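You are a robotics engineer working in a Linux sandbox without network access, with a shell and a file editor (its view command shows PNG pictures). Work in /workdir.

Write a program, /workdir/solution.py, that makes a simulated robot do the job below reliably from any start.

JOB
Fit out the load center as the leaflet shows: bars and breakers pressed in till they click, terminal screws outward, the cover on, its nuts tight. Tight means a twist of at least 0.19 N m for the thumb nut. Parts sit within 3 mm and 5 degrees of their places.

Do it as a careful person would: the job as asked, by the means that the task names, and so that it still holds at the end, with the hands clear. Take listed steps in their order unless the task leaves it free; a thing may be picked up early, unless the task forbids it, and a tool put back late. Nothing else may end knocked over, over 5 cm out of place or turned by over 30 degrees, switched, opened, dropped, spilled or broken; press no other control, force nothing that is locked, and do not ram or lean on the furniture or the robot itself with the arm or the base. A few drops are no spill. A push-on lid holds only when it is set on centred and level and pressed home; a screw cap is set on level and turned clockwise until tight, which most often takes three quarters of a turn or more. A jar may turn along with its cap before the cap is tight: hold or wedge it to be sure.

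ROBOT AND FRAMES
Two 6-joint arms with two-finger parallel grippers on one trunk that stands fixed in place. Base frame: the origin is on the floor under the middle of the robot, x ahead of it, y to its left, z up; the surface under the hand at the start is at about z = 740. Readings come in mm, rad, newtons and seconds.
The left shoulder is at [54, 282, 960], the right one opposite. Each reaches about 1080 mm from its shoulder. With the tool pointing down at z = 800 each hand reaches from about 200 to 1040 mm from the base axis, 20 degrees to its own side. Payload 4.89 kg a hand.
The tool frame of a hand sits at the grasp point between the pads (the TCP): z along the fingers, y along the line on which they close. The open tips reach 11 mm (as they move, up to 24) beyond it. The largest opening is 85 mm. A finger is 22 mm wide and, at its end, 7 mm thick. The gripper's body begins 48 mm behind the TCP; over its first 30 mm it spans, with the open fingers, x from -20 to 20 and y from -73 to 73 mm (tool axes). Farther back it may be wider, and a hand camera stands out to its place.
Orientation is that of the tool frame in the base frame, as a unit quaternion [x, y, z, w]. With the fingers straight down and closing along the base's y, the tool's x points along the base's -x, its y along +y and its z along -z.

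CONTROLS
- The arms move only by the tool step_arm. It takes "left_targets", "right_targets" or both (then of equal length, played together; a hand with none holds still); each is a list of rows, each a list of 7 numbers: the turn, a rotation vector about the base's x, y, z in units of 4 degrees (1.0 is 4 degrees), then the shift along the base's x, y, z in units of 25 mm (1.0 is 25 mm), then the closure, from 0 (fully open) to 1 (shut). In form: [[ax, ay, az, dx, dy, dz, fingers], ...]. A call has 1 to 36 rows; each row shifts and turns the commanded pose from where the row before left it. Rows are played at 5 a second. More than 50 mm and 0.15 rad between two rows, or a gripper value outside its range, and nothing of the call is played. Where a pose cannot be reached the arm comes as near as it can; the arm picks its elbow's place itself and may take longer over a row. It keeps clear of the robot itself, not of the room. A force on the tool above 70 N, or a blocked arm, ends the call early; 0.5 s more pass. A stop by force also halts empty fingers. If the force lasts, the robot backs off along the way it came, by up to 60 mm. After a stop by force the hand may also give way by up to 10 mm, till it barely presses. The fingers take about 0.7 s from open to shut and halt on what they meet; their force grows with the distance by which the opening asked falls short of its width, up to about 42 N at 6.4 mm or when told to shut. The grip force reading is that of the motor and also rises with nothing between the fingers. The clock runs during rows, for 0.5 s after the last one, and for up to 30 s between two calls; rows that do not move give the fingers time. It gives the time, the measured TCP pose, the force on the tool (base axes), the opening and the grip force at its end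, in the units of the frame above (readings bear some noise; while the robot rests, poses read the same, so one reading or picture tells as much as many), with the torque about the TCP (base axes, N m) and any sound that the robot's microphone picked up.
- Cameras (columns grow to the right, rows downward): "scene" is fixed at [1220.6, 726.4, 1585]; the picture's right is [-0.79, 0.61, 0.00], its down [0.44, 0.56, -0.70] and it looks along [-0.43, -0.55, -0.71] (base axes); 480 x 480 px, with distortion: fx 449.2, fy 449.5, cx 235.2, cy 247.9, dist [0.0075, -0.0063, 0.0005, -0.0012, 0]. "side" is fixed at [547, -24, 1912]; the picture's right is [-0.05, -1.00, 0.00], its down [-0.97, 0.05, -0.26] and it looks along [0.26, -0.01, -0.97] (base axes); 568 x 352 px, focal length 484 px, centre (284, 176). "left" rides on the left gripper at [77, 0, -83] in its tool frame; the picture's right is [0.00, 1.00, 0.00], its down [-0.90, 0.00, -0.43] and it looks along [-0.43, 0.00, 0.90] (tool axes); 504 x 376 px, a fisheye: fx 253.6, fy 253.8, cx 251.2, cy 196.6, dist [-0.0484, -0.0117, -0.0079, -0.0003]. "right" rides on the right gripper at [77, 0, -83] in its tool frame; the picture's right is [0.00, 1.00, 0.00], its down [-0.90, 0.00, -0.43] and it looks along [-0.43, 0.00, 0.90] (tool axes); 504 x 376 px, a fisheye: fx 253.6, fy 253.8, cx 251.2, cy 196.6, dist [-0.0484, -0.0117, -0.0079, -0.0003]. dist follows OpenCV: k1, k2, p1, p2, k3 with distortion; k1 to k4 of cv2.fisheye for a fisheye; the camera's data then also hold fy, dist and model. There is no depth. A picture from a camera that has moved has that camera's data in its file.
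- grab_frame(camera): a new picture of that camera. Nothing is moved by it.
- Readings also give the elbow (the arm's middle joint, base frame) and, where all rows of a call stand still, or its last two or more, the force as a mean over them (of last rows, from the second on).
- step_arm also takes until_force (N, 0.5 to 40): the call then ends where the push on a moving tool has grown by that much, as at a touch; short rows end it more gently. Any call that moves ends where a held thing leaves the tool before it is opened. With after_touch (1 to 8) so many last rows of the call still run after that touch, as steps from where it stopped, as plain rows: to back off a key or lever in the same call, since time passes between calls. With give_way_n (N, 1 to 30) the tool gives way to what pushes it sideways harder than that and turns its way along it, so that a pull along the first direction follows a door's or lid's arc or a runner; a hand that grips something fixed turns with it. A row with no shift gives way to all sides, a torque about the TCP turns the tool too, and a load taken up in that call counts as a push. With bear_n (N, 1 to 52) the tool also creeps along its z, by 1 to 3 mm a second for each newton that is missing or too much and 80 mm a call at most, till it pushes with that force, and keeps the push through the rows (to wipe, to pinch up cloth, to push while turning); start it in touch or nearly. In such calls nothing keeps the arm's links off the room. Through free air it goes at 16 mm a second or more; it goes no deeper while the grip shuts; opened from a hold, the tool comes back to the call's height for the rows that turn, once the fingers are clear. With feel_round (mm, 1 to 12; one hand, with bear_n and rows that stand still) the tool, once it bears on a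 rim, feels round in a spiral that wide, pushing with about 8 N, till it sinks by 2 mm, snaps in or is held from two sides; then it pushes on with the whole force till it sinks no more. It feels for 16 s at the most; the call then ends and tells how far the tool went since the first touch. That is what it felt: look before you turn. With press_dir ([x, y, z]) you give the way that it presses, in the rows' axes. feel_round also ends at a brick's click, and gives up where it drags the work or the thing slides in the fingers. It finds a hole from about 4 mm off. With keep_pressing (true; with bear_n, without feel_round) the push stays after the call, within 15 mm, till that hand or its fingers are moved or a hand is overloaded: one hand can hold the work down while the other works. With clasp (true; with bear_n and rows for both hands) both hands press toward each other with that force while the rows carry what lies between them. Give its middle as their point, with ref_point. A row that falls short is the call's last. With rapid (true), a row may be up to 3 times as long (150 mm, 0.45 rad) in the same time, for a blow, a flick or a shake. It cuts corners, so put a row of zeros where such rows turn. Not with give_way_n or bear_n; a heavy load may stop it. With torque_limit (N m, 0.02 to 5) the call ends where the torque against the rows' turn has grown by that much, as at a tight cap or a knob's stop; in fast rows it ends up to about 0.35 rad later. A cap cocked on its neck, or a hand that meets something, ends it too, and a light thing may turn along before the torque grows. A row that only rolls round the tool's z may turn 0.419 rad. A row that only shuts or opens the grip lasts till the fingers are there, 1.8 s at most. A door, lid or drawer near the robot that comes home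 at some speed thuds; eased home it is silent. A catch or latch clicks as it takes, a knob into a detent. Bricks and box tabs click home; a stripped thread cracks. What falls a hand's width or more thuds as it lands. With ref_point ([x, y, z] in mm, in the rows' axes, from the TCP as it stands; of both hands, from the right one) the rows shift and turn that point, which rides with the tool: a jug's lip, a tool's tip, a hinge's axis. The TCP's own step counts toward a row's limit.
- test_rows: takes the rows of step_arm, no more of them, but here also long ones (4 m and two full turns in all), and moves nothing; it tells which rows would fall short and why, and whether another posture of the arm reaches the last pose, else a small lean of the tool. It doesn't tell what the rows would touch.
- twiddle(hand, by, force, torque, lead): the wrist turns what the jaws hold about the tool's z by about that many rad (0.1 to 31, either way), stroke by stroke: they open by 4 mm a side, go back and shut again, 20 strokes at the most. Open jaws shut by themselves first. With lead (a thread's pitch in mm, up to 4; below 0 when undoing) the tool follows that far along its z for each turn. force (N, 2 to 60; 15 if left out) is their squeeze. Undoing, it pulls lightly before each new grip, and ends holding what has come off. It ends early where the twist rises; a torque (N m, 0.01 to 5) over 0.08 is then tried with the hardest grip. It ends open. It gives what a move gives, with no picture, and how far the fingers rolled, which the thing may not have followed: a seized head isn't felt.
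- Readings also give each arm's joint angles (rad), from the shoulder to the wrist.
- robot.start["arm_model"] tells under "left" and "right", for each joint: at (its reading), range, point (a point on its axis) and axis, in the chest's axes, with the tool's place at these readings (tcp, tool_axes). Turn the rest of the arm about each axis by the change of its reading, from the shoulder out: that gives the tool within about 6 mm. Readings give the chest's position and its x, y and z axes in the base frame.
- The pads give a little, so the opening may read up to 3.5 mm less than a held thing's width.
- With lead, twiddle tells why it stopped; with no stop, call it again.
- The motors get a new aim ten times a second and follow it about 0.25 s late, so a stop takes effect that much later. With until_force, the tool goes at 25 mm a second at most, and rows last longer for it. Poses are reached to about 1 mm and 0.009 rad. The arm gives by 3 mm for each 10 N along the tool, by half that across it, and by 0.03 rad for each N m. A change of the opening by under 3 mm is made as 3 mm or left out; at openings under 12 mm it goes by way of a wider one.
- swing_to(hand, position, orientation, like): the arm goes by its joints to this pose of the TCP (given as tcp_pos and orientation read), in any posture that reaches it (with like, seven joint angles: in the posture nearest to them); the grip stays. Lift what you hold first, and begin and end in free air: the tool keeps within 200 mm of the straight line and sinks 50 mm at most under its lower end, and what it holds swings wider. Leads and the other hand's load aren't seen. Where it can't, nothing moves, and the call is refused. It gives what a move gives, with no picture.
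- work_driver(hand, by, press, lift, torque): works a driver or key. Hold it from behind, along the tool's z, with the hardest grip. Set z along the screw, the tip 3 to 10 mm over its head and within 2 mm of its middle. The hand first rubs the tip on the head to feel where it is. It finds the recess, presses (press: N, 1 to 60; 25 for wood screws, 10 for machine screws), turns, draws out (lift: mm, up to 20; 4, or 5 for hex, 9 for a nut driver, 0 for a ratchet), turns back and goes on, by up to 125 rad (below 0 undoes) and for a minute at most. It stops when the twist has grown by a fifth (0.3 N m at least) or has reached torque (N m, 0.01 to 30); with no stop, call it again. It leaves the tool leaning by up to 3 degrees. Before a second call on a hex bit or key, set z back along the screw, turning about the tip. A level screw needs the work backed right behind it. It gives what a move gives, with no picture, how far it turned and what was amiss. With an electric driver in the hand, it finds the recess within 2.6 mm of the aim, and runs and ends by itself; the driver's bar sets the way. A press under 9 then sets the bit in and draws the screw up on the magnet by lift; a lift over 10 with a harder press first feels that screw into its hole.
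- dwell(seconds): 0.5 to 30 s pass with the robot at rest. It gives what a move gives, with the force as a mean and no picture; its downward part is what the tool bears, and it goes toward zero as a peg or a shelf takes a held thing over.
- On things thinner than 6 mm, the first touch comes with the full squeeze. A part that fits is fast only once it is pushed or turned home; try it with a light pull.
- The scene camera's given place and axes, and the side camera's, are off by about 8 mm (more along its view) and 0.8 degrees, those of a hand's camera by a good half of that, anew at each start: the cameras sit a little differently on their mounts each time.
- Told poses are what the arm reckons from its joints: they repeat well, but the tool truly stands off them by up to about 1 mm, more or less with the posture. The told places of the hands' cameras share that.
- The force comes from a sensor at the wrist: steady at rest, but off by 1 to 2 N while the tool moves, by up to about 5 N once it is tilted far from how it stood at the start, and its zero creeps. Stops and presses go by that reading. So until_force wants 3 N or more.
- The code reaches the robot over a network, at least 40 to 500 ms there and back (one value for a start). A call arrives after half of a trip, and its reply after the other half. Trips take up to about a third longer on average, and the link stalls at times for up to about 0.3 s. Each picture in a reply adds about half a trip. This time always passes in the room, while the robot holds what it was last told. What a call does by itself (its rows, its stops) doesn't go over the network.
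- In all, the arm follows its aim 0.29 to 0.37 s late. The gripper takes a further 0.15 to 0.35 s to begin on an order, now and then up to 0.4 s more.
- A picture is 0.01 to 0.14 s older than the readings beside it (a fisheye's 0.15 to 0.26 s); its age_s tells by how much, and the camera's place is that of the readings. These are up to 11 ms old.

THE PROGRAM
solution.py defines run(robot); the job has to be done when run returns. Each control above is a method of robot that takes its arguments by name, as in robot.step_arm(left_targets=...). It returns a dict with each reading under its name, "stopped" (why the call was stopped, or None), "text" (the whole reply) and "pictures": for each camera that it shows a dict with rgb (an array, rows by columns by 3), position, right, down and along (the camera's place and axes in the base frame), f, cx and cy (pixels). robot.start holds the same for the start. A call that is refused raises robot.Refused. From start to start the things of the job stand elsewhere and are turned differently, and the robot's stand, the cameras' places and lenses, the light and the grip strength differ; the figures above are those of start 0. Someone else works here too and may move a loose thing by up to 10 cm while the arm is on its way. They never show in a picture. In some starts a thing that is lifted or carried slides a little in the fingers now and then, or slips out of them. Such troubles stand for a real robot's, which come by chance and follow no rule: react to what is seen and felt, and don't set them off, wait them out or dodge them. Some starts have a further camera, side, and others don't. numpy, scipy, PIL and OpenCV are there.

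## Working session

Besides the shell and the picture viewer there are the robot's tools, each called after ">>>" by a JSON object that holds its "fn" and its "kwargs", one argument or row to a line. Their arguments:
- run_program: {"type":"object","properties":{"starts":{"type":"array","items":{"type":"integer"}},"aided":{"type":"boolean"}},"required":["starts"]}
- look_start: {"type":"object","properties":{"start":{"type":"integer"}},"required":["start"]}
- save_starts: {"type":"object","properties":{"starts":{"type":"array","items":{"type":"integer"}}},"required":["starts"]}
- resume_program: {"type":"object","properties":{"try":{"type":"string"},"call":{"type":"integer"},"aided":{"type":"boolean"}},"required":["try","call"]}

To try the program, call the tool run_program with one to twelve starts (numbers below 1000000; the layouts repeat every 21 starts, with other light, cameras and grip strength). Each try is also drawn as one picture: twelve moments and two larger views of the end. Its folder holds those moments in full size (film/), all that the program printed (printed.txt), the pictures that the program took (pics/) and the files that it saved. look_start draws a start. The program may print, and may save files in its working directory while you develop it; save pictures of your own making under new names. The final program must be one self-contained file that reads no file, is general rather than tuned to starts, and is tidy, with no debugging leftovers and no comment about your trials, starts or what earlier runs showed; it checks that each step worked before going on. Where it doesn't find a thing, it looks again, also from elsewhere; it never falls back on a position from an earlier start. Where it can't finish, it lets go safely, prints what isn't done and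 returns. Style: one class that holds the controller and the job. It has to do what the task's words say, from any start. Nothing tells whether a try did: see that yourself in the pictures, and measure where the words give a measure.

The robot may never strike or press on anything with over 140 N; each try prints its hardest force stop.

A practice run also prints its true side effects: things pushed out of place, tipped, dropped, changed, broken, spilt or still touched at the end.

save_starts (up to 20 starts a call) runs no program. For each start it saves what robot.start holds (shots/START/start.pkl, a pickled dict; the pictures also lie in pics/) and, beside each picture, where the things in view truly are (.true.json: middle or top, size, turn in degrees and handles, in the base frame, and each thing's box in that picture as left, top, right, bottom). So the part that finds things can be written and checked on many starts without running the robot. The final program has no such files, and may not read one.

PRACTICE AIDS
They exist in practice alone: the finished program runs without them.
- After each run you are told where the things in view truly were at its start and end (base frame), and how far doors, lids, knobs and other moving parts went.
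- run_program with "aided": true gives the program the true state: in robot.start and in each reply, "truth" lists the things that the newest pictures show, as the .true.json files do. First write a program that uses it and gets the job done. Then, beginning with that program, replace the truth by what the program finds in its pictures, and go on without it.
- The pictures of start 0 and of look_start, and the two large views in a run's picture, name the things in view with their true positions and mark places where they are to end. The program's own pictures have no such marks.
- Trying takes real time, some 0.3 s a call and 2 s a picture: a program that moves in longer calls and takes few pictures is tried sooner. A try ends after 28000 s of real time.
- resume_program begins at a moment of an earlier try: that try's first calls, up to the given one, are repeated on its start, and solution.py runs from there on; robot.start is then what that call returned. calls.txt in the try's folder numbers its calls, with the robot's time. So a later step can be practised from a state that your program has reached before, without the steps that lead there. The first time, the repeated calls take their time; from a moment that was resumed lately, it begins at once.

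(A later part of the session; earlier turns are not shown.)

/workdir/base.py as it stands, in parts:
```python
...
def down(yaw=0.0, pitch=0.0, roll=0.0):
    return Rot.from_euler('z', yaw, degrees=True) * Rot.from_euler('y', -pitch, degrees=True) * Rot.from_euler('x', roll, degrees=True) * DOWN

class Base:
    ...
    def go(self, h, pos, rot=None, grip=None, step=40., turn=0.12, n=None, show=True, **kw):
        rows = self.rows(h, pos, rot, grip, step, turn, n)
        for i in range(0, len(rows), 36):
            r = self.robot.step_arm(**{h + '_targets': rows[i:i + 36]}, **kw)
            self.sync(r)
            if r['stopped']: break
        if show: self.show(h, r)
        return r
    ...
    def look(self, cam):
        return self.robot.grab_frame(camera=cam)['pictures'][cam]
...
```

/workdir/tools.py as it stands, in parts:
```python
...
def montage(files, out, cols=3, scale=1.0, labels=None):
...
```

>>> {"fn": "run_program", "kwargs": {
  "starts": [0],
  "aided": true
}}

```text
start 0: the program ran to its end; ended at 27 s after 29 calls; force stops 0; side effects: none; picture: runs/002_start0/film.png
truly, at the start (base frame, mm): panel cover middle [749.0, 410.0, 759.0], turned -95.0 degrees; double breaker middle [959.0, -221.0, 773.0], turned -74.0 degrees; branch breaker middle [837.0, -295.0, 773.0], turned -81.0 degrees; branch breaker middle [642.0, -258.0, 773.0], turned -87.0 degrees; branch breaker middle [842.0, -422.0, 773.0], turned -73.0 degrees; branch breaker middle [679.0, -182.0, 773.0], turned -116.0 degrees; branch breaker middle [728.0, -360.0, 773.0], turned -118.0 degrees; branch breaker middle [825.0, -223.0, 773.0], turned -97.0 degrees; double breaker middle [949.0, -399.0, 773.0], turned -92.0 degrees; branch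 breaker middle [630.0, -303.0, 773.0], turned -91.0 degrees; branch breaker middle [855.0, -356.0, 773.0], turned -81.0 degrees; main breaker middle [970.0, -306.0, 773.0], turned -105.0 degrees; neutral bar middle [949.0, 227.0, 750.0], turned 21.0 degrees; ground bar middle [920.0, 419.0, 750.0], turned 25.0 degrees; thumb nut middle [1004.0, 136.0, 747.0], turned -85.0 degrees; thumb nut middle [1076.0, 228.0, 747.0], turned -71.0 degrees
truly, at the end (base frame, mm): panel cover middle [749.0, 410.0, 759.0], turned -95.0 degrees; double breaker middle [959.0, -221.0, 773.0], turned -74.0 degrees; branch breaker middle [837.0, -295.0, 773.0], turned -81.0 degrees; branch breaker middle [642.0, -258.0, 773.0], turned -87.0 degrees; branch breaker middle [842.0, -422.0, 773.0], turned -73.0 degrees; branch breaker middle [679.0, -182.0, 773.0], turned -116.0 degrees; branch breaker middle [728.0, -360.0, 773.0], turned -118.0 degrees; branch breaker middle [825.0, -223.0, 773.0], turned -97.0 degrees; double breaker middle [949.0, -399.0, 773.0], turned -92.0 degrees; branch breaker middle [630.0, -303.0, 773.0], turned -91.0 degrees; branch breaker middle [855.0, -356.0, 773.0], turned -81.0 degrees; main breaker middle [970.0, -306.0, 773.0], turned -105.0 degrees; neutral bar middle [949.0, 227.0, 750.0], turned 21.0 degrees; ground bar middle [920.0, 419.0, 750.0], turned 25.0 degrees; thumb nut middle [1004.0, 136.0, 747.0], turned -85.0 degrees; thumb nut middle [1076.0, 228.0, 747.0], turned -71.0 degrees
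5.0 mm and 0.035 rad)', "right joints allow a turn about the tool's z of: [2.793, -3.142]"]
t15.3 right [967.6, -76.0, 1025.4] [  0.12 -23.54  -0.03] F [0.2, 0.3, -1.7] M [-0.05, -0.08, -0.05] op 85.1 0.0 None ['right hand out of reach, approached as far as the arm can: row 1 (row 1: joint 3 at its end (1 is at the shoulder); short by 28.0 mm and 0.052 rad)', "right joints allow a turn about the tool's z of: [2.793, -3.142]"]
t16.5 right [969.2, -74.9, 1024.5] [  0.61 -23.9   -0.13] F [0.2, 0.2, -0.8] M [-0.04, -0.04, -0.04] op 85.1 0.1 None ['right hand out of reach, approached as far as the arm can: row 1 (row 1: joint 3 at its end (1 is at the shoulder); short by 33.0 mm and 0.052 rad)', "right joints allow a turn about the tool's z of: [2.793, -3.142]"]
t17.7 right [970.3, -73.3, 1024.2] [  0.25 -24.37  -0.05] F [0.3, 0.2, -1.1] M [-0.03, -0.05, -0.04] op 85.1 0.0 None ['right hand out of reach, approached as far as the arm can: row 1 (row 1: joint 3 at its end (1 is at the shoulder); short by 35.0 mm and 0.035 rad)', "right joints allow a turn about the tool's z of: [2.793, -3.142]"]
t18.9 right [974.3, -66.7, 1019.1] [  0.37 -25.41  -0.08] F [0.2, 0.2, -1.4] M [-0.05, -0.09, -0.04] op 85.1 0.0 None ['right hand out of reach, approached as far as the arm can: row 1 (row 1: joint 3 at its end (1 is at the shoulder); short by 30.0 mm and 0.035 rad)', "right joints allow a turn about the tool's z of: [2.793, -3.142]"]
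t20.1 right [980.9, -63.4, 1012.0] [  0.65 -26.82  -0.27] F [0.6, 0.6, -0.8] M [-0.09, 0.01, -0.07] op 85.1 0.1 None ['right hand out of reach, approached as far as the arm can: row 1 (row 1: joint 3 at its end (1 is at the shoulder); short by 24.0 mm and 0.035 rad)', "right joints allow a turn about the tool's z of: [2.793, -3.142]"]
t21.5 right [1015.6, -75.6, 984.6] [  0.52 -32.63  -0.15] F [0.7, 0.1, -1.2] M [-0.03, -0.03, -0.04] op 85.1 0.1 None ['right hand out of reach, approached as far as the arm can: row 2 (row 2: joint 3 at its end (1 is at the shoulder); short by 29.0 mm and 0.052 rad)', "right joints allow a turn about the tool's z of: [2.793, -3.142]"]
t23.5 right [1097.5, -199.6, 927.4] [ 2.400e-01 -4.554e+01  2.000e-02] F [1.4, 1.0, -1.0] M [-0.1, -0.02, -0.15] op 85.1 0.1 None ["right joints allow a turn about the tool's z of: [2.967, -2.967]"]
t26.9 right [799.7, -0.1, 1049.2] [-0.23  0.23 -0.  ] F [0.2, -0.2, -0.6] M [0.04, 0.03, -0.01] op 85.1 0.0 None ["right joints allow a turn about the tool's z of: [2.618, -3.316]"]
```

```bash
cd /workdir && ls runs/002_start0 runs/002_start0/pics && cut -c1-400 runs/002_start0/printed.txt | head -90; cat runs/002_start0/calls.txt | cut -c1-150
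```

```text
runs/002_start0:
calls.txt
film
film.png
pics
printed.txt
solution.py

runs/002_start0/pics:
000_left.json
000_left.png
000_right.json
000_right.png
000_scene.json
000_scene.png
000_side.json
000_side.png
003_right.json
003_right.png
006_right.json
006_right.png
008_right.json
008_right.png
010_right.json
010_right.png
014_right.json
014_right.png
016_right.json
016_right.png
018_right.json
018_right.png
020_right.json
020_right.png
023_right.json
023_right.png
025_right.json
025_right.png
027_right.json
027_right.png
029_right.json
029_right.png
032_right.json
032_right.png
dict_keys(['stopped', 'text', 'time_s', 'left_tcp_pos', 'left_orientation', 'left_contact_force', 'left_moment', 'left_opening', 'left_grip_force', 'left_joint angles', 'left_elbow', 'right_tcp_pos', 'right_orientation', 'right_contact_force', 'right_moment', 'right_opening', 'right_grip_force', 'right_joint angles', 'right_elbow', 'chest position', 'chest axes', 'truth', 'pictures', 'arm_model'])
t1.5 left [600.0, 400.3, 1050.2] [-0.23 -0.11  0.  ] F [0.1, -0.1, 0.3] M [0.03, 0.01, 0.03] op 85.1 0.0 None ["left joints allow a turn about the tool's z of: [2.793, -3.142]"]
time_s: 1.5
left_tcp_pos: [600.0, 400.3, 1050.2]
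left_orientation: [0.0, 1.0, -0.002, 0.001]
left_contact_force: [0.1, -0.1, 0.3]
left_moment: [0.03, 0.01, 0.03]
left_opening: 85.1
left_grip_force: 0.0
left_joint angles: [-0.215, 0.098, 0.0, 1.707, 1.806, 1.567, -0.216]
left_elbow: [102.0, 422.0, 1383.0]
right_tcp_pos: [618.6, -288.9, 1040.9]
right_orientation: [0.0, 1.0, 0.0, 0.0]
right_contact_force: [0.2, 0.3, -0.6]
right_moment: [-0.04, 0.04, -0.01]
right_opening: 85.1
right_grip_force: 0.0
right_joint angles: [-0.005, 0.183, 0.0, 1.632, 1.815, 1.571, -0.005]
right_elbow: [138.0, -413.1, 1378.0]
left joints allow a turn about the tool's z of: [2.793, -3.142]
chest position: [-0.2, -0.1, 960.0]
chest axes: [[1.0, 0.0001, 0.0], [-0.0001, 1.0, 0.0], [0.0, 0.0, 1.0]]
dict_keys(['stopped', 'text', 'time_s', 'left_tcp_pos', 'left_orientation', 'left_contact_force', 'left_moment', 'left_opening', 'left_grip_force', 'left_joint angles', 'left_elbow', 'right_tcp_pos', 'right_orientation', 'right_contact_force', 'right_moment', 'right_opening', 'right_grip_force', 'right_joint angles', 'right_elbow', "left joints allow a turn about the tool's z of", 'chest position'
t4.2 right [800.3, 0.6, 1049.4] [-0.11  0.    0.11] F [-0.1, 0.4, -0.4] M [-0.05, -0.03, -0.02] op 85.1 0.0 None ["right joints allow a turn about the tool's z of: [2.618, -3.316]"]
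taken
dict_keys(['stopped', 'text', 'taken', 'truth', 'pictures'])
t5.4 right [804.5, -1.3, 1040.3] [0.23 1.72 0.  ] F [0.4, 0.5, 0.3] M [-0.07, 0.04, 0.0] op 85.1 0.1 None ['right hand out of reach, approached as far as the arm can: row 1 (row 1: joint 3 at its end (1 is at the shoulder); short by 21.0 mm and 0.087 rad)', "right joints allow a turn about the tool's z of: [2.618, -3.316]"]
t6.6 right [804.1, 0.2, 1035.4] [0.11 1.95 0.  ] F [0.2, 0.0, -0.2] M [0.0, 0.02, 0.01] op 85.1 0.1 None ['right hand out of reach, approached as far as the arm can: row 1 (row 1: joint 3 at its end (1 is at the shoulder); short by 31.0 mm and 0.07 rad)', "right joints allow a turn about the tool's z of: [2.618, -3.316]"]
t8.0 right [809.9, -10.1, 1014.3] [0.58 4.13 0.14] F [-0.1, 0.6, -0.6] M [-0.09, -0.04, 0.02] op 85.1 0.0 None ['right hand out of reach, approached as far as the arm can: row 1 (row 1: joint 3 at its end (1 is at the shoulder); short by 11.0 mm and 0.035 rad)', "right joints allow a turn about the tool's z of: [2.618, -3.316]"]
t10.0 right [799.0, -0.4, 1049.3] [0.   0.11 0.  ] F [-0.1, -0.1, 0.0] M [0.02, -0.01, 0.0] op 85.1 0.1 None ["right joints allow a turn about the tool's z of: [2.618, -3.316]"]
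t12.4 right [900.9, -22.5, 1034.9] [ -0.12 -15.17   0.02] F [0.2, 0.7, -1.1] M [-0.11, -0.04, -0.04] op 85.1 0.1 None ['right hand out of reach, approached as far as the arm can: row 4 (row 4: joint 3 at its end (1 is at the shoulder); short by 37.0 mm and 0.087 rad)', "right joints allow a turn about the tool's z of: [2.618, -3.316]"]
t14.1 right [963.7, -75.3, 1026.0] [ 1.200e-01 -2.284e+01 -2.000e-02] F [0.3, 0.6, -1.2] M [-0.1, -0.04, -0.06] op 85.1 0.0 None ['right hand out of reach, approached as far as the arm can: row 3 (row 3: joint 3 at its end (1 is at the shoulder); short by 25.0 mm and 0.035 rad)', "right joints allow a turn about the tool's z of: [2.793, -3.142]"]
t15.3 right [967.6, -76.0, 1025.4] [  0.12 -23.54  -0.03] F [0.2, 0.3, -1.7] M [-0.05, -0.08, -0.05] op 85.1 0.0 None ['right hand out of reach, approached as far as the arm can: row 1 (row 1: joint 3 at its end (1 is at the shoulder); short by 28.0 mm and 0.052 rad)', "right joints allow a turn about the tool's z of: [2.793, -3.142]"]
t16.5 right [969.2, -74.9, 1024.5] [  0.61 -23.9   -0.13] F [0.2, 0.2, -0.8] M [-0.04, -0.04, -0.04] op 85.1 0.1 None ['right hand out of reach, approached as far as the arm can: row 1 (row 1: joint 3 at its end (1 is at the shoulder); short by 33.0 mm and 0.052 rad)', "right joints allow a turn about the tool's z of: [2.793, -3.142]"]
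t17.7 right [970.3, -73.3, 1024.2] [  0.25 -24.37  -0.05] F [0.3, 0.2, -1.1] M [-0.03, -0.05, -0.04] op 85.1 0.0 None ['right hand out of reach, approached as far as the arm can: row 1 (row 1: joint 3 at its end (1 is at the shoulder); short by 35.0 mm and 0.035 rad)', "right joints allow a turn about the tool's z of: [2.793, -3.142]"]
t18.9 right [974.3, -66.7, 1019.1] [  0.37 -25.41  -0.08] F [0.2, 0.2, -1.4] M [-0.05, -0.09, -0.04] op 85.1 0.0 None ['right hand out of reach, approached as far as the arm can: row 1 (row 1: joint 3 at its end (1 is at the shoulder); short by 30.0 mm and 0.035 rad)', "right joints allow a turn about the tool's z of: [2.793, -3.142]"]
t20.1 right [980.9, -63.4, 1012.0] [  0.65 -26.82  -0.27] F [0.6, 0.6, -0.8] M [-0.09, 0.01, -0.07] op 85.1 0.1 None ['right hand out of reach, approached as far as the arm can: row 1 (row 1: joint 3 at its end (1 is at the shoulder); short by 24.0 mm and 0.035 rad)', "right joints allow a turn about the tool's z of: [2.793, -3.142]"]
t21.5 right [1015.6, -75.6, 984.6] [  0.52 -32.63  -0.15] F [0.7, 0.1, -1.2] M [-0.03, -0.03, -0.04] op 85.1 0.1 None ['right hand out of reach, approached as far as the arm can: row 2 (row 2: joint 3 at its end (1 is at the shoulder); short by 29.0 mm and 0.052 rad)', "right joints allow a turn about the tool's z of: [2.793, -3.142]"]
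t23.5 right [1097.5, -199.6, 927.4] [ 2.400e-01 -4.554e+01  2.000e-02] F [1.4, 1.0, -1.0] M [-0.1, -0.02, -0.15] op 85.1 0.1 None ["right joints allow a turn about the tool's z of: [2.967, -2.967]"]
t26.9 right [799.7, -0.1, 1049.2] [-0.23  0.23 -0.  ] F [0.2, -0.2, -0.6] M [0.04, 0.03, -0.01] op 85.1 0.0 None ["right joints allow a turn about the tool's z of: [2.618, -3.316]"]
1 1.5 s step_arm
2 4.2 s step_arm
3 4.3 s grab_frame
4 5.4 s step_arm
5 5.5 s grab_frame
6 6.6 s step_arm
7 6.8 s grab_frame
8 8.0 s step_arm
9 8.1 s grab_frame
10 10.0 s step_arm
11 12.4 s step_arm
12 12.5 s grab_frame
13 14.1 s step_arm
14 14.3 s grab_frame
15 15.3 s step_arm
16 15.4 s grab_frame
17 16.5 s step_arm
18 16.7 s grab_frame
19 17.7 s step_arm
20 17.9 s grab_frame
21 18.9 s step_arm
22 19.1 s grab_frame
23 20.1 s step_arm
24 20.2 s grab_frame
25 21.5 s step_arm
26 21.6 s grab_frame
27 23.5 s step_arm
28 23.8 s grab_frame
29 26.9 s step_arm
```

```bash
cd /workdir && python3 -c "
from tools import *
d='runs/002_start0/pics/'
montage([d+'%03d_right.png'%i for i in (3,10,14,27,29,32)],'tmp/m1.png',3,1.15)
"; python3 -c "
import json;print(json.load(open('/workdir/runs/002_start0/pics/032_right.json')))"
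```

```text
{'position': [984.5, -199.4, 929.2], 'right': [-0.0023, 1.0, 0.0017], 'down': [0.3266, -0.0009, 0.9452], 'along': [0.9452, 0.0027, -0.3266], 'f': 253.6, 'cx': 251.2, 'cy': 196.6, 'fy': 253.8, 'dist': [-0.0484, -0.0117, -0.0079, -0.0003], 'model': 'fisheye', 'age_s': 0.193}
```

View /workdir/tmp/m1.png

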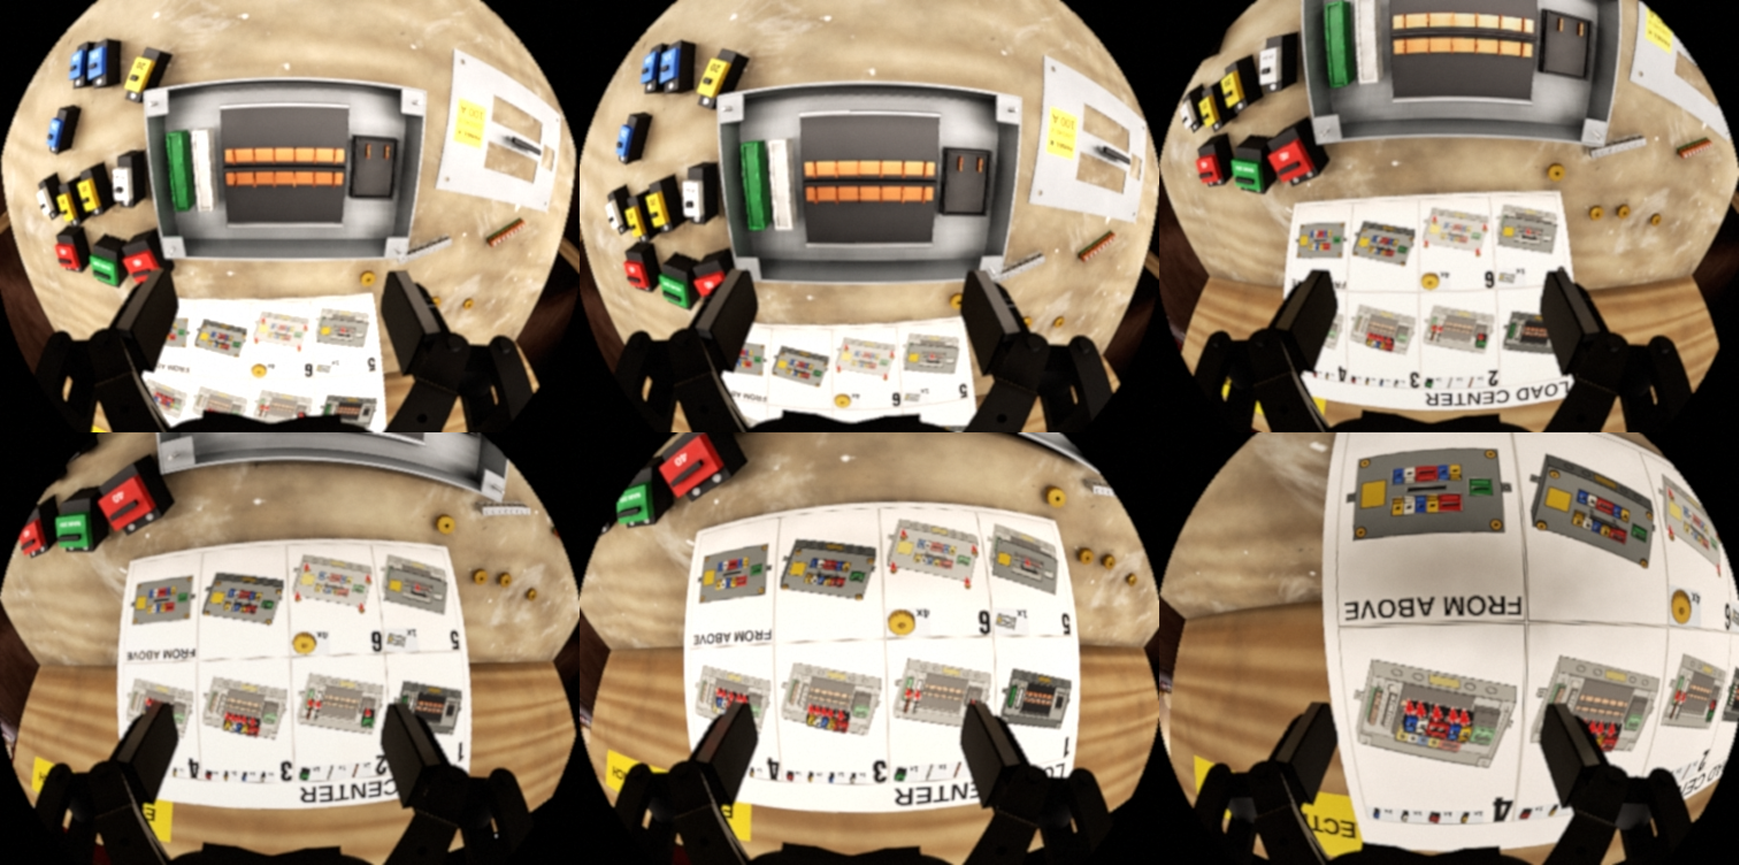

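View /workdir/runs/002_start0/film.png

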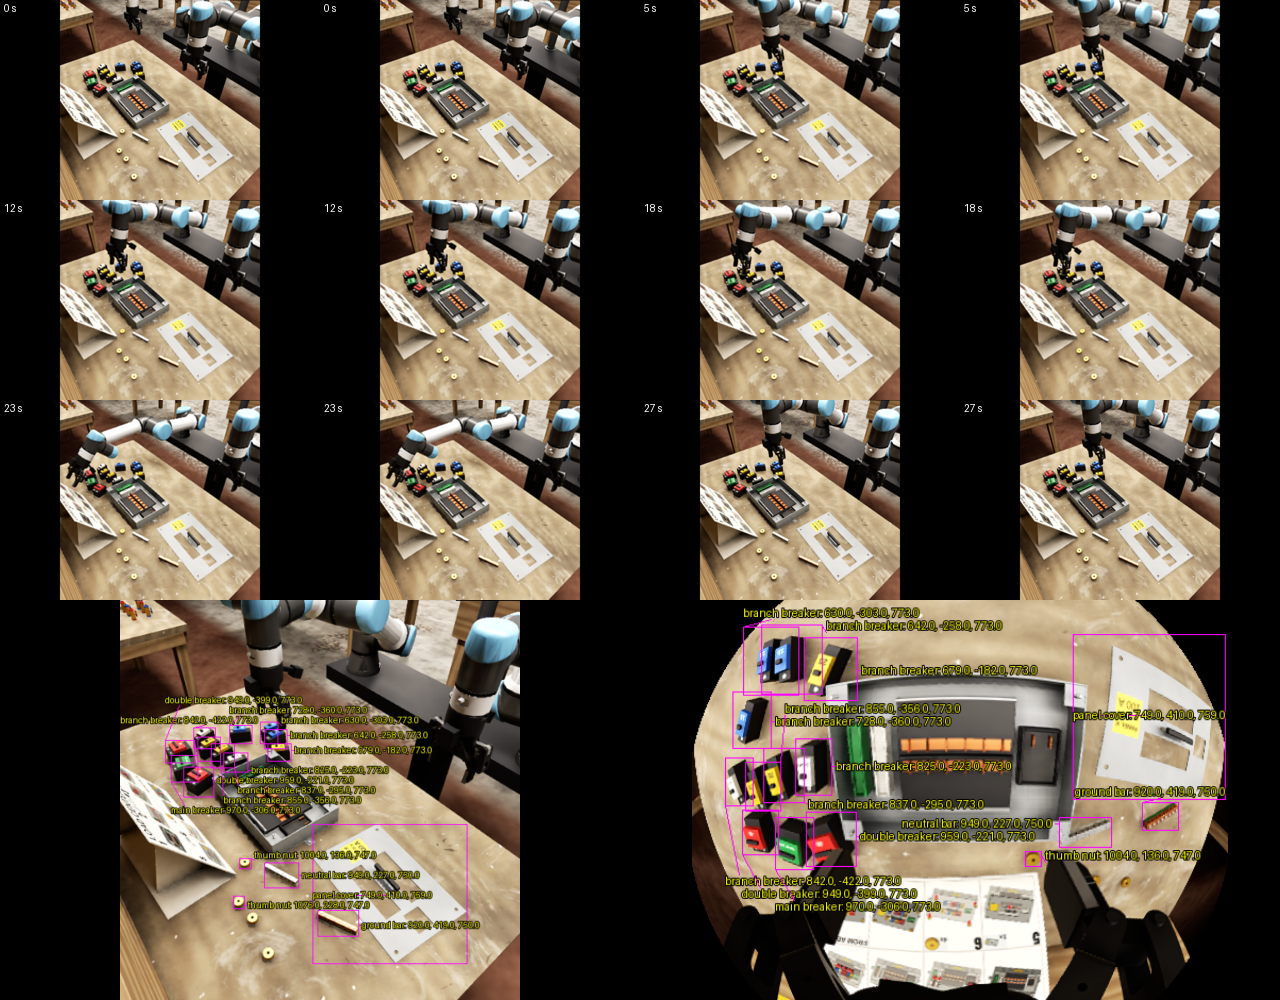

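```bash
cd /workdir && cat >> base.py <<'EOF'

def stretch(h, p, R):
    """distance from shoulder to first wrist joint (817 at most)"""
    s = 1 if h == 'left' else -1
    z = R.apply([0, 0, 1])
    W = np.asarray(p, float) - 242 * z - [60, 420 * s, 960]
    rho = np.hypot(W[0], W[1])
    a = np.arctan2(W[1], W[0]) + s * np.arcsin(134 / rho)
    n = np.array([-np.sin(a), np.cos(a), 0])
    a5 = np.cross(z, n); a5 /= np.linalg.norm(a5)
    J = W + s * 134 * n - 100 * a5
    return np.linalg.norm(J)
EOF
python3 -c "
from base import *
print(stretch('left',[660.4,258.7,1050.4],down()), np.linalg.norm([np.hypot(566.1-60,390.1-420),332.4]))
for p,e in [([804.5, -1.3, 1040.3],-1.72),([970.3, -73.3, 1024.2],24.37),([1097.5, -199.6, 927.4],45.5),([1015.6, -75.6, 984.6],32.63)]: print(stretch('right',p,down(0,e)))
for h,p in [('right',[880,0,800]),('right',[880,60,800]),('right',[880,-60,800]),('left',[880,60,800]),('left',[830,-130,770]),('right',[830,130,800]),('left',[930,150,825]),('right',[1050,-309,790]),('left',[1088,246,750])]:
    print(h,p,[round(stretch(h,p,down(0,t))) for t in range(0,50,5)])
"
cat > ex1.py <<'EOF'
def run(robot):
    b = Base(robot)
    def shot(h, cam, yaw, pitch):
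        R = down(yaw, pitch); p = np.array(cam, float) - R.apply([77, 0, -83])
        print('shot', h, cam, yaw, pitch, p.round(), round(stretch(h, p, R)))
        if stretch(h, p, R) > 816: return
        b.go(h, p, R); b.look(h)
    b.go('left', [500, 450, 1050])
    b.go('right', [800, -150, 1000], down(0, 30))
    for y in (-200, -100):
        shot('right', [990, y, 935], 0, 55)
        shot('right', [985, y, 885], 0, 52)
    shot('right', [970, -20, 900], 10, 55)
    shot('right', [1010, -200, 975], 0, 68)
    shot('right', [1000, -120, 975], 10, 68)
    b.go('right', [800, -150, 1000], down(0, 30))
    b.go('right', [700, -150, 950], down(0, 0))
    for cam in ([720, -100, 950], [720, 0, 950], [760, -110, 925], [760, -40, 925], [760, 30, 925], [700, 100, 925]):
        shot('right', cam, 0, 0)
    b.go('right', [700, -150, 950], down(0, 0))
    for cam in ([560, -280, 930], [610, -180, 930], [770, -330, 930], [880, -300, 930]):
        shot('right', cam, 0, 0)
    b.go('right', [700, -300, 950], down(0, 0))
    shot('right', [690, -60, 930], -90, 0)
    shot('right', [600, -400, 900], 60, 20)
    b.go('right', [600, -450, 1000], down(0, 0))
    b.go('left', [800, 150, 1000], down(0, 30))
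    for y in (100, 0):
        shot('left', [970, y, 900], -10, 55)
        shot('left', [985, y, 975], -10, 68)
    b.go('left', [800, 150, 1000], down(0, 30))
    b.go('left', [700, 150, 950], down(0, 0))
    for cam in ([740, 125, 925], [760, 60, 925], [650, 150, 930], [850, 240, 930], [850, 420, 880], [660, 410, 930]):
        shot('left', cam, 0, 0)
    b.go('left', [800, 300, 950], down(0, 0))
    shot('left', [930, 240, 850], 0, 25)
    b.go('left', [700, 300, 1000], down(0, 0))
EOF
cat base.py ex1.py > solution.py
```

```text
606.3137095788014 606.2350864145031
817.4303089776175
817.095287704761
814.8190152328983
818.1335467303804
right [880, 0, 800] [816, 796, 778, 760, 744, 729, 716, 705, 696, 690]
right [880, 60, 800] [845, 826, 808, 791, 775, 761, 749, 738, 730, 723]
right [880, -60, 800] [790, 770, 751, 733, 716, 701, 687, 676, 667, 660]
left [880, 60, 800] [790, 770, 751, 733, 716, 701, 687, 676, 667, 660]
left [830, -130, 770] [838, 821, 804, 789, 775, 762, 751, 742, 735, 730]
right [830, 130, 800] [841, 823, 806, 790, 775, 762, 750, 741, 733, 727]
left [930, 150, 825] [808, 787, 767, 748, 730, 713, 698, 686, 675, 667]
right [1050, -309, 790] [890, 869, 848, 829, 810, 794, 779, 767, 756, 748]
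left [1088, 246, 750] [935, 914, 894, 875, 858, 842, 829, 817, 808, 801]
```

>>> {"fn": "run_program", "kwargs": {
  "starts": [0]
}}

```text
start 0: the program ran to its end; ended at 85 s after 60 calls; force stops 0; side effects: none; picture: runs/003_start0/film.png
truly, at the start (base frame, mm): panel cover middle [749.0, 410.0, 759.0], turned -95.0 degrees; double breaker middle [959.0, -221.0, 773.0], turned -74.0 degrees; branch breaker middle [837.0, -295.0, 773.0], turned -81.0 degrees; branch breaker middle [642.0, -258.0, 773.0], turned -87.0 degrees; branch breaker middle [842.0, -422.0, 773.0], turned -73.0 degrees; branch breaker middle [679.0, -182.0, 773.0], turned -116.0 degrees; branch breaker middle [728.0, -360.0, 773.0], turned -118.0 degrees; branch breaker middle [825.0, -223.0, 773.0], turned -97.0 degrees; double breaker middle [949.0, -399.0, 773.0], turned -92.0 degrees; branch breaker middle [630.0, -303.0, 773.0], turned -91.0 degrees; branch breaker middle [855.0, -356.0, 773.0], turned -81.0 degrees; main breaker middle [970.0, -306.0, 773.0], turned -105.0 degrees; neutral bar middle [949.0, 227.0, 750.0], turned 21.0 degrees; ground bar middle [920.0, 419.0, 750.0], turned 25.0 degrees; thumb nut middle [1004.0, 136.0, 747.0], turned -85.0 degrees; thumb nut middle [1076.0, 228.0, 747.0], turned -71.0 degrees
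truly, at the end (base frame, mm): panel cover middle [749.0, 410.0, 759.0], turned -95.0 degrees; double breaker middle [959.0, -221.0, 773.0], turned -74.0 degrees; branch breaker middle [837.0, -295.0, 773.0], turned -81.0 degrees; branch breaker middle [642.0, -258.0, 773.0], turned -87.0 degrees; branch breaker middle [842.0, -422.0, 773.0], turned -73.0 degrees; branch breaker middle [679.0, -182.0, 773.0], turned -116.0 degrees; branch breaker middle [728.0, -360.0, 773.0], turned -118.0 degrees; branch breaker middle [825.0, -223.0, 773.0], turned -97.0 degrees; double breaker middle [949.0, -399.0, 773.0], turned -92.0 degrees; branch breaker middle [630.0, -303.0, 773.0], turned -91.0 degrees; branch breaker middle [855.0, -356.0, 773.0], turned -81.0 degrees; main breaker middle [970.0, -306.0, 773.0], turned -105.0 degrees; neutral bar middle [949.0, 227.0, 750.0], turned 21.0 degrees; ground bar middle [920.0, 419.0, 750.0], turned 25.0 degrees; thumb nut middle [1004.0, 136.0, 747.0], turned -85.0 degrees; thumb nut middle [1076.0, 228.0, 747.0], turned -71.0 degrees
eft joints allow a turn about the tool's z of: [2.967, -2.967]"]
shot left [970, 0, 900] -10 55 [1080.  -19.  915.] 852
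shot left [985, 0, 975] -10 68 [1089.  -18. 1015.] 855
t62.1 left [800.7, 149.0, 999.4] [ -0.09 -30.02  -0.09] F [0.2, -2.8, -0.1] M [0.33, -0.04, 0.26] op 85.1 0.0 None ["left joints allow a turn about the tool's z of: [3.142, -2.793]"]
t63.9 left [699.7, 149.9, 950.3] [ 0.   -0.23 -0.23] F [0.5, -0.1, 0.2] M [0.0, 0.1, 0.03] op 85.1 0.0 None ["left joints allow a turn about the tool's z of: [3.142, -2.793]"]
shot left [740, 125, 925] 0 0 [817. 125. 842.] 712
t66.5 left [816.9, 125.7, 841.5] [0.12 0.34 0.34] F [-0.3, 0.3, 0.4] M [-0.05, -0.03, 0.02] op 85.1 0.1 None ["left joints allow a turn about the tool's z of: [3.142, -2.793]"]
shot left [760, 60, 925] 0 0 [837.  60. 842.] 756
t67.9 left [837.4, 60.3, 841.3] [-0.11 -0.11 -0.23] F [-0.5, 0.6, -0.2] M [-0.09, -0.05, 0.03] op 85.1 0.0 None ["left joints allow a turn about the tool's z of: [3.316, -2.793]"]
shot left [650, 150, 930] 0 0 [727. 150. 847.] 621
t69.7 left [726.6, 149.6, 847.4] [-0.46 -0.34 -0.23] F [0.1, 0.0, 0.3] M [-0.01, 0.02, 0.01] op 85.1 0.0 None ["left joints allow a turn about the tool's z of: [3.142, -2.793]"]
shot left [850, 240, 930] 0 0 [927. 240. 847.] 786
t71.9 left [926.9, 239.9, 847.5] [0.35 0.46 0.35] F [-0.2, 0.0, 0.2] M [-0.01, -0.01, 0.03] op 85.1 0.1 None ["left joints allow a turn about the tool's z of: [2.967, -2.967]"]
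shot left [850, 420, 880] 0 0 [927. 420. 797.] 761
t74.7 left [927.4, 419.0, 796.6] [ 0.34 -0.23 -0.12] F [-0.2, -0.2, 0.4] M [0.03, -0.05, 0.02] op 85.1 0.2 None ["left joints allow a turn about the tool's z of: [2.793, -3.142]"]
shot left [660, 410, 930] 0 0 [737. 410. 847.] 578
t77.5 left [736.5, 411.0, 846.9] [ 0.23  0.   -0.11] F [0.1, 0.1, 0.1] M [0.0, 0.02, 0.01] op 85.1 0.1 None ["left joints allow a turn about the tool's z of: [2.793, -3.142]"]
t79.7 left [800.1, 299.6, 949.5] [-0.34 -0.11  0.46] F [-0.9, -0.1, -0.2] M [0.01, -0.09, 0.01] op 85.1 0.0 None ["left joints allow a turn about the tool's z of: [2.967, -2.967]"]
shot left [930, 240, 850] 0 25 [1035.  240.  807.] 791
t82.1 left [1034.2, 239.7, 808.3] [ -0.1 -24.6  -0.1] F [-0.1, -2.1, 0.1] M [0.25, -0.07, 0.19] op 85.1 0.1 None ["left joints allow a turn about the tool's z of: [2.967, -2.967]"]
t85.1 left [700.1, 299.7, 999.1] [-0.11 -0.46 -0.46] F [0.0, 0.1, 0.1] M [0.0, 0.02, 0.02] op 85.1 0.1 None ["left joints allow a turn about the tool's z of: [2.967, -2.967]"]
```

```bash
cd /workdir && grep shot runs/003_start0/printed.txt; ls runs/003_start0/pics | grep png | tr '\n' ' '; python3 -c "
from tools import *
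d='runs/003_start0/pics/'
fs=sorted(glob.glob(d+'*.png'))[4:]
ims=[cv2.imread(f)[::-1,::-1].copy() for f in fs]
montage(ims[:6],'tmp/m1.png',2,1.7,labels=[f[-13:-4] for f in fs[:6]])
"
```

```text
shot right [990, -200, 935] 0 55 [1102. -200.  950.] 806
shot right [985, -200, 885] 0 52 [1098. -200.  895.] 803
shot right [990, -100, 935] 0 55 [1102. -100.  950.] 836
shot right [985, -100, 885] 0 52 [1098. -100.  895.] 833
shot right [970, -20, 900] 10 55 [ 1.08e+03 -1.00e+00  9.15e+02] 843
shot right [1010, -200, 975] 0 68 [1116. -200. 1015.] 814
shot right [1000, -120, 975] 10 68 [1104. -102. 1015.] 823
shot right [720, -100, 950] 0 0 [ 797. -100.  867.] 708
shot right [720, 0, 950] 0 0 [797.   0. 867.] 753
shot right [760, -110, 925] 0 0 [ 837. -110.  842.] 736
shot right [760, -40, 925] 0 0 [837. -40. 842.] 765
shot right [760, 30, 925] 0 0 [837.  30. 842.] 798
shot right [700, 100, 925] 0 0 [777. 100. 842.] 785
shot right [560, -280, 930] 0 0 [ 637. -280.  847.] 496
shot right [610, -180, 930] 0 0 [ 687. -180.  847.] 573
shot right [770, -330, 930] 0 0 [ 847. -330.  847.] 693
shot right [880, -300, 930] 0 0 [ 957. -300.  847.] 805
shot right [690, -60, 930] -90 0 [ 690. -137.  847.] 592
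shot right [600, -400, 900] 60 20 [ 650. -313.  848.] 446
shot left [970, 100, 900] -10 55 [1080.   81.  915.] 812
shot left [985, 100, 975] -10 68 [1089.   82. 1015.] 816
shot left [970, 0, 900] -10 55 [1080.  -19.  915.] 852
shot left [985, 0, 975] -10 68 [1089.  -18. 1015.] 855
shot left [740, 125, 925] 0 0 [817. 125. 842.] 712
shot left [760, 60, 925] 0 0 [837.  60. 842.] 756
shot left [650, 150, 930] 0 0 [727. 150. 847.] 621
shot left [850, 240, 930] 0 0 [927. 240. 847.] 786
shot left [850, 420, 880] 0 0 [927. 420. 797.] 761
shot left [660, 410, 930] 0 0 [737. 410. 847.] 578
shot left [930, 240, 850] 0 25 [1035.  240.  807.] 791
000_left.png 000_right.png 000_scene.png 000_side.png 005_right.png 007_right.png 009_right.png 014_right.png 017_right.png 019_right.png 021_right.png 024_right.png 026_right.png 030_right.png 032_right.png 035_right.png 037_right.png 041_right.png 044_right.png 049_left.png 051_left.png 056_left.png 059_left.png 061_left.png 063_left.png 066_left.png 068_left.png 072_left.png 
```

View /workdir/tmp/m1.png

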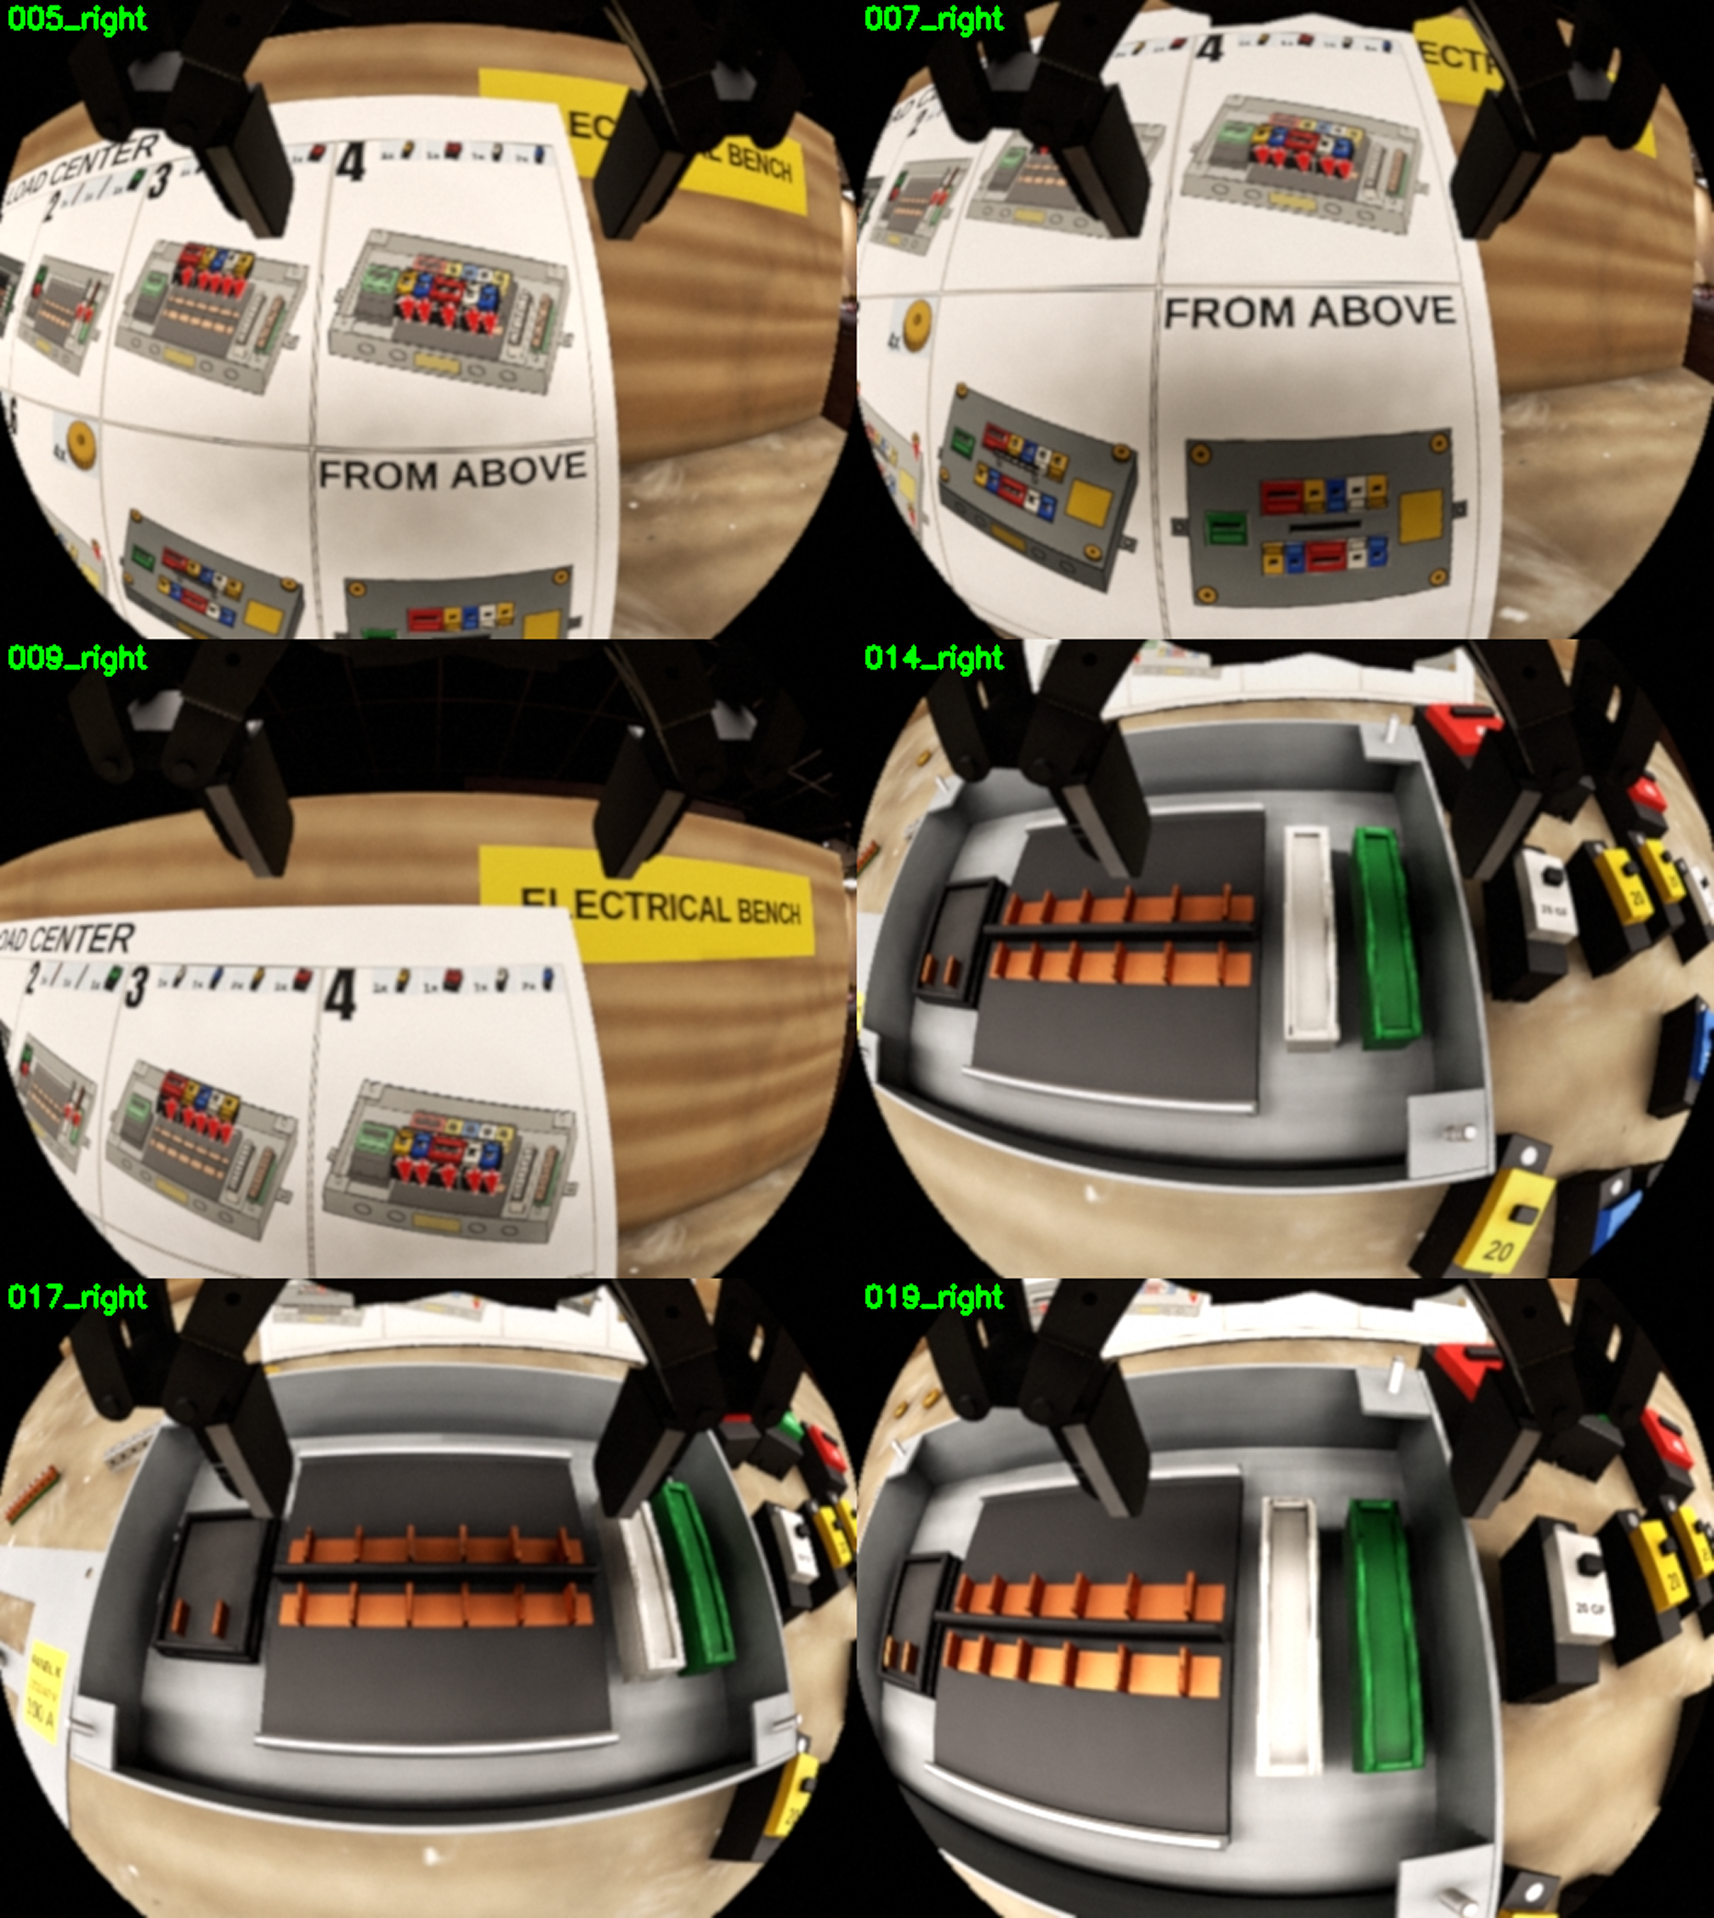

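```bash
cd /workdir && python3 -c "
from tools import *
d='runs/003_start0/pics/'
def mm(ns,out,cols=2,s=1.6):
    fs=[glob.glob(d+'%03d_*.png'%n)[0] for n in ns]
    ims=[cv2.imread(f)[::-1,::-1].copy() for f in fs]
    montage(ims,out,cols,s,labels=[f[-13:-4] for f in fs])
mm([49,51,56,63],'tmp/m1.png')
mm([30,37,44,66,68,72],'tmp/m2.png',2,1.5)
"
```

```text
(no output)
```

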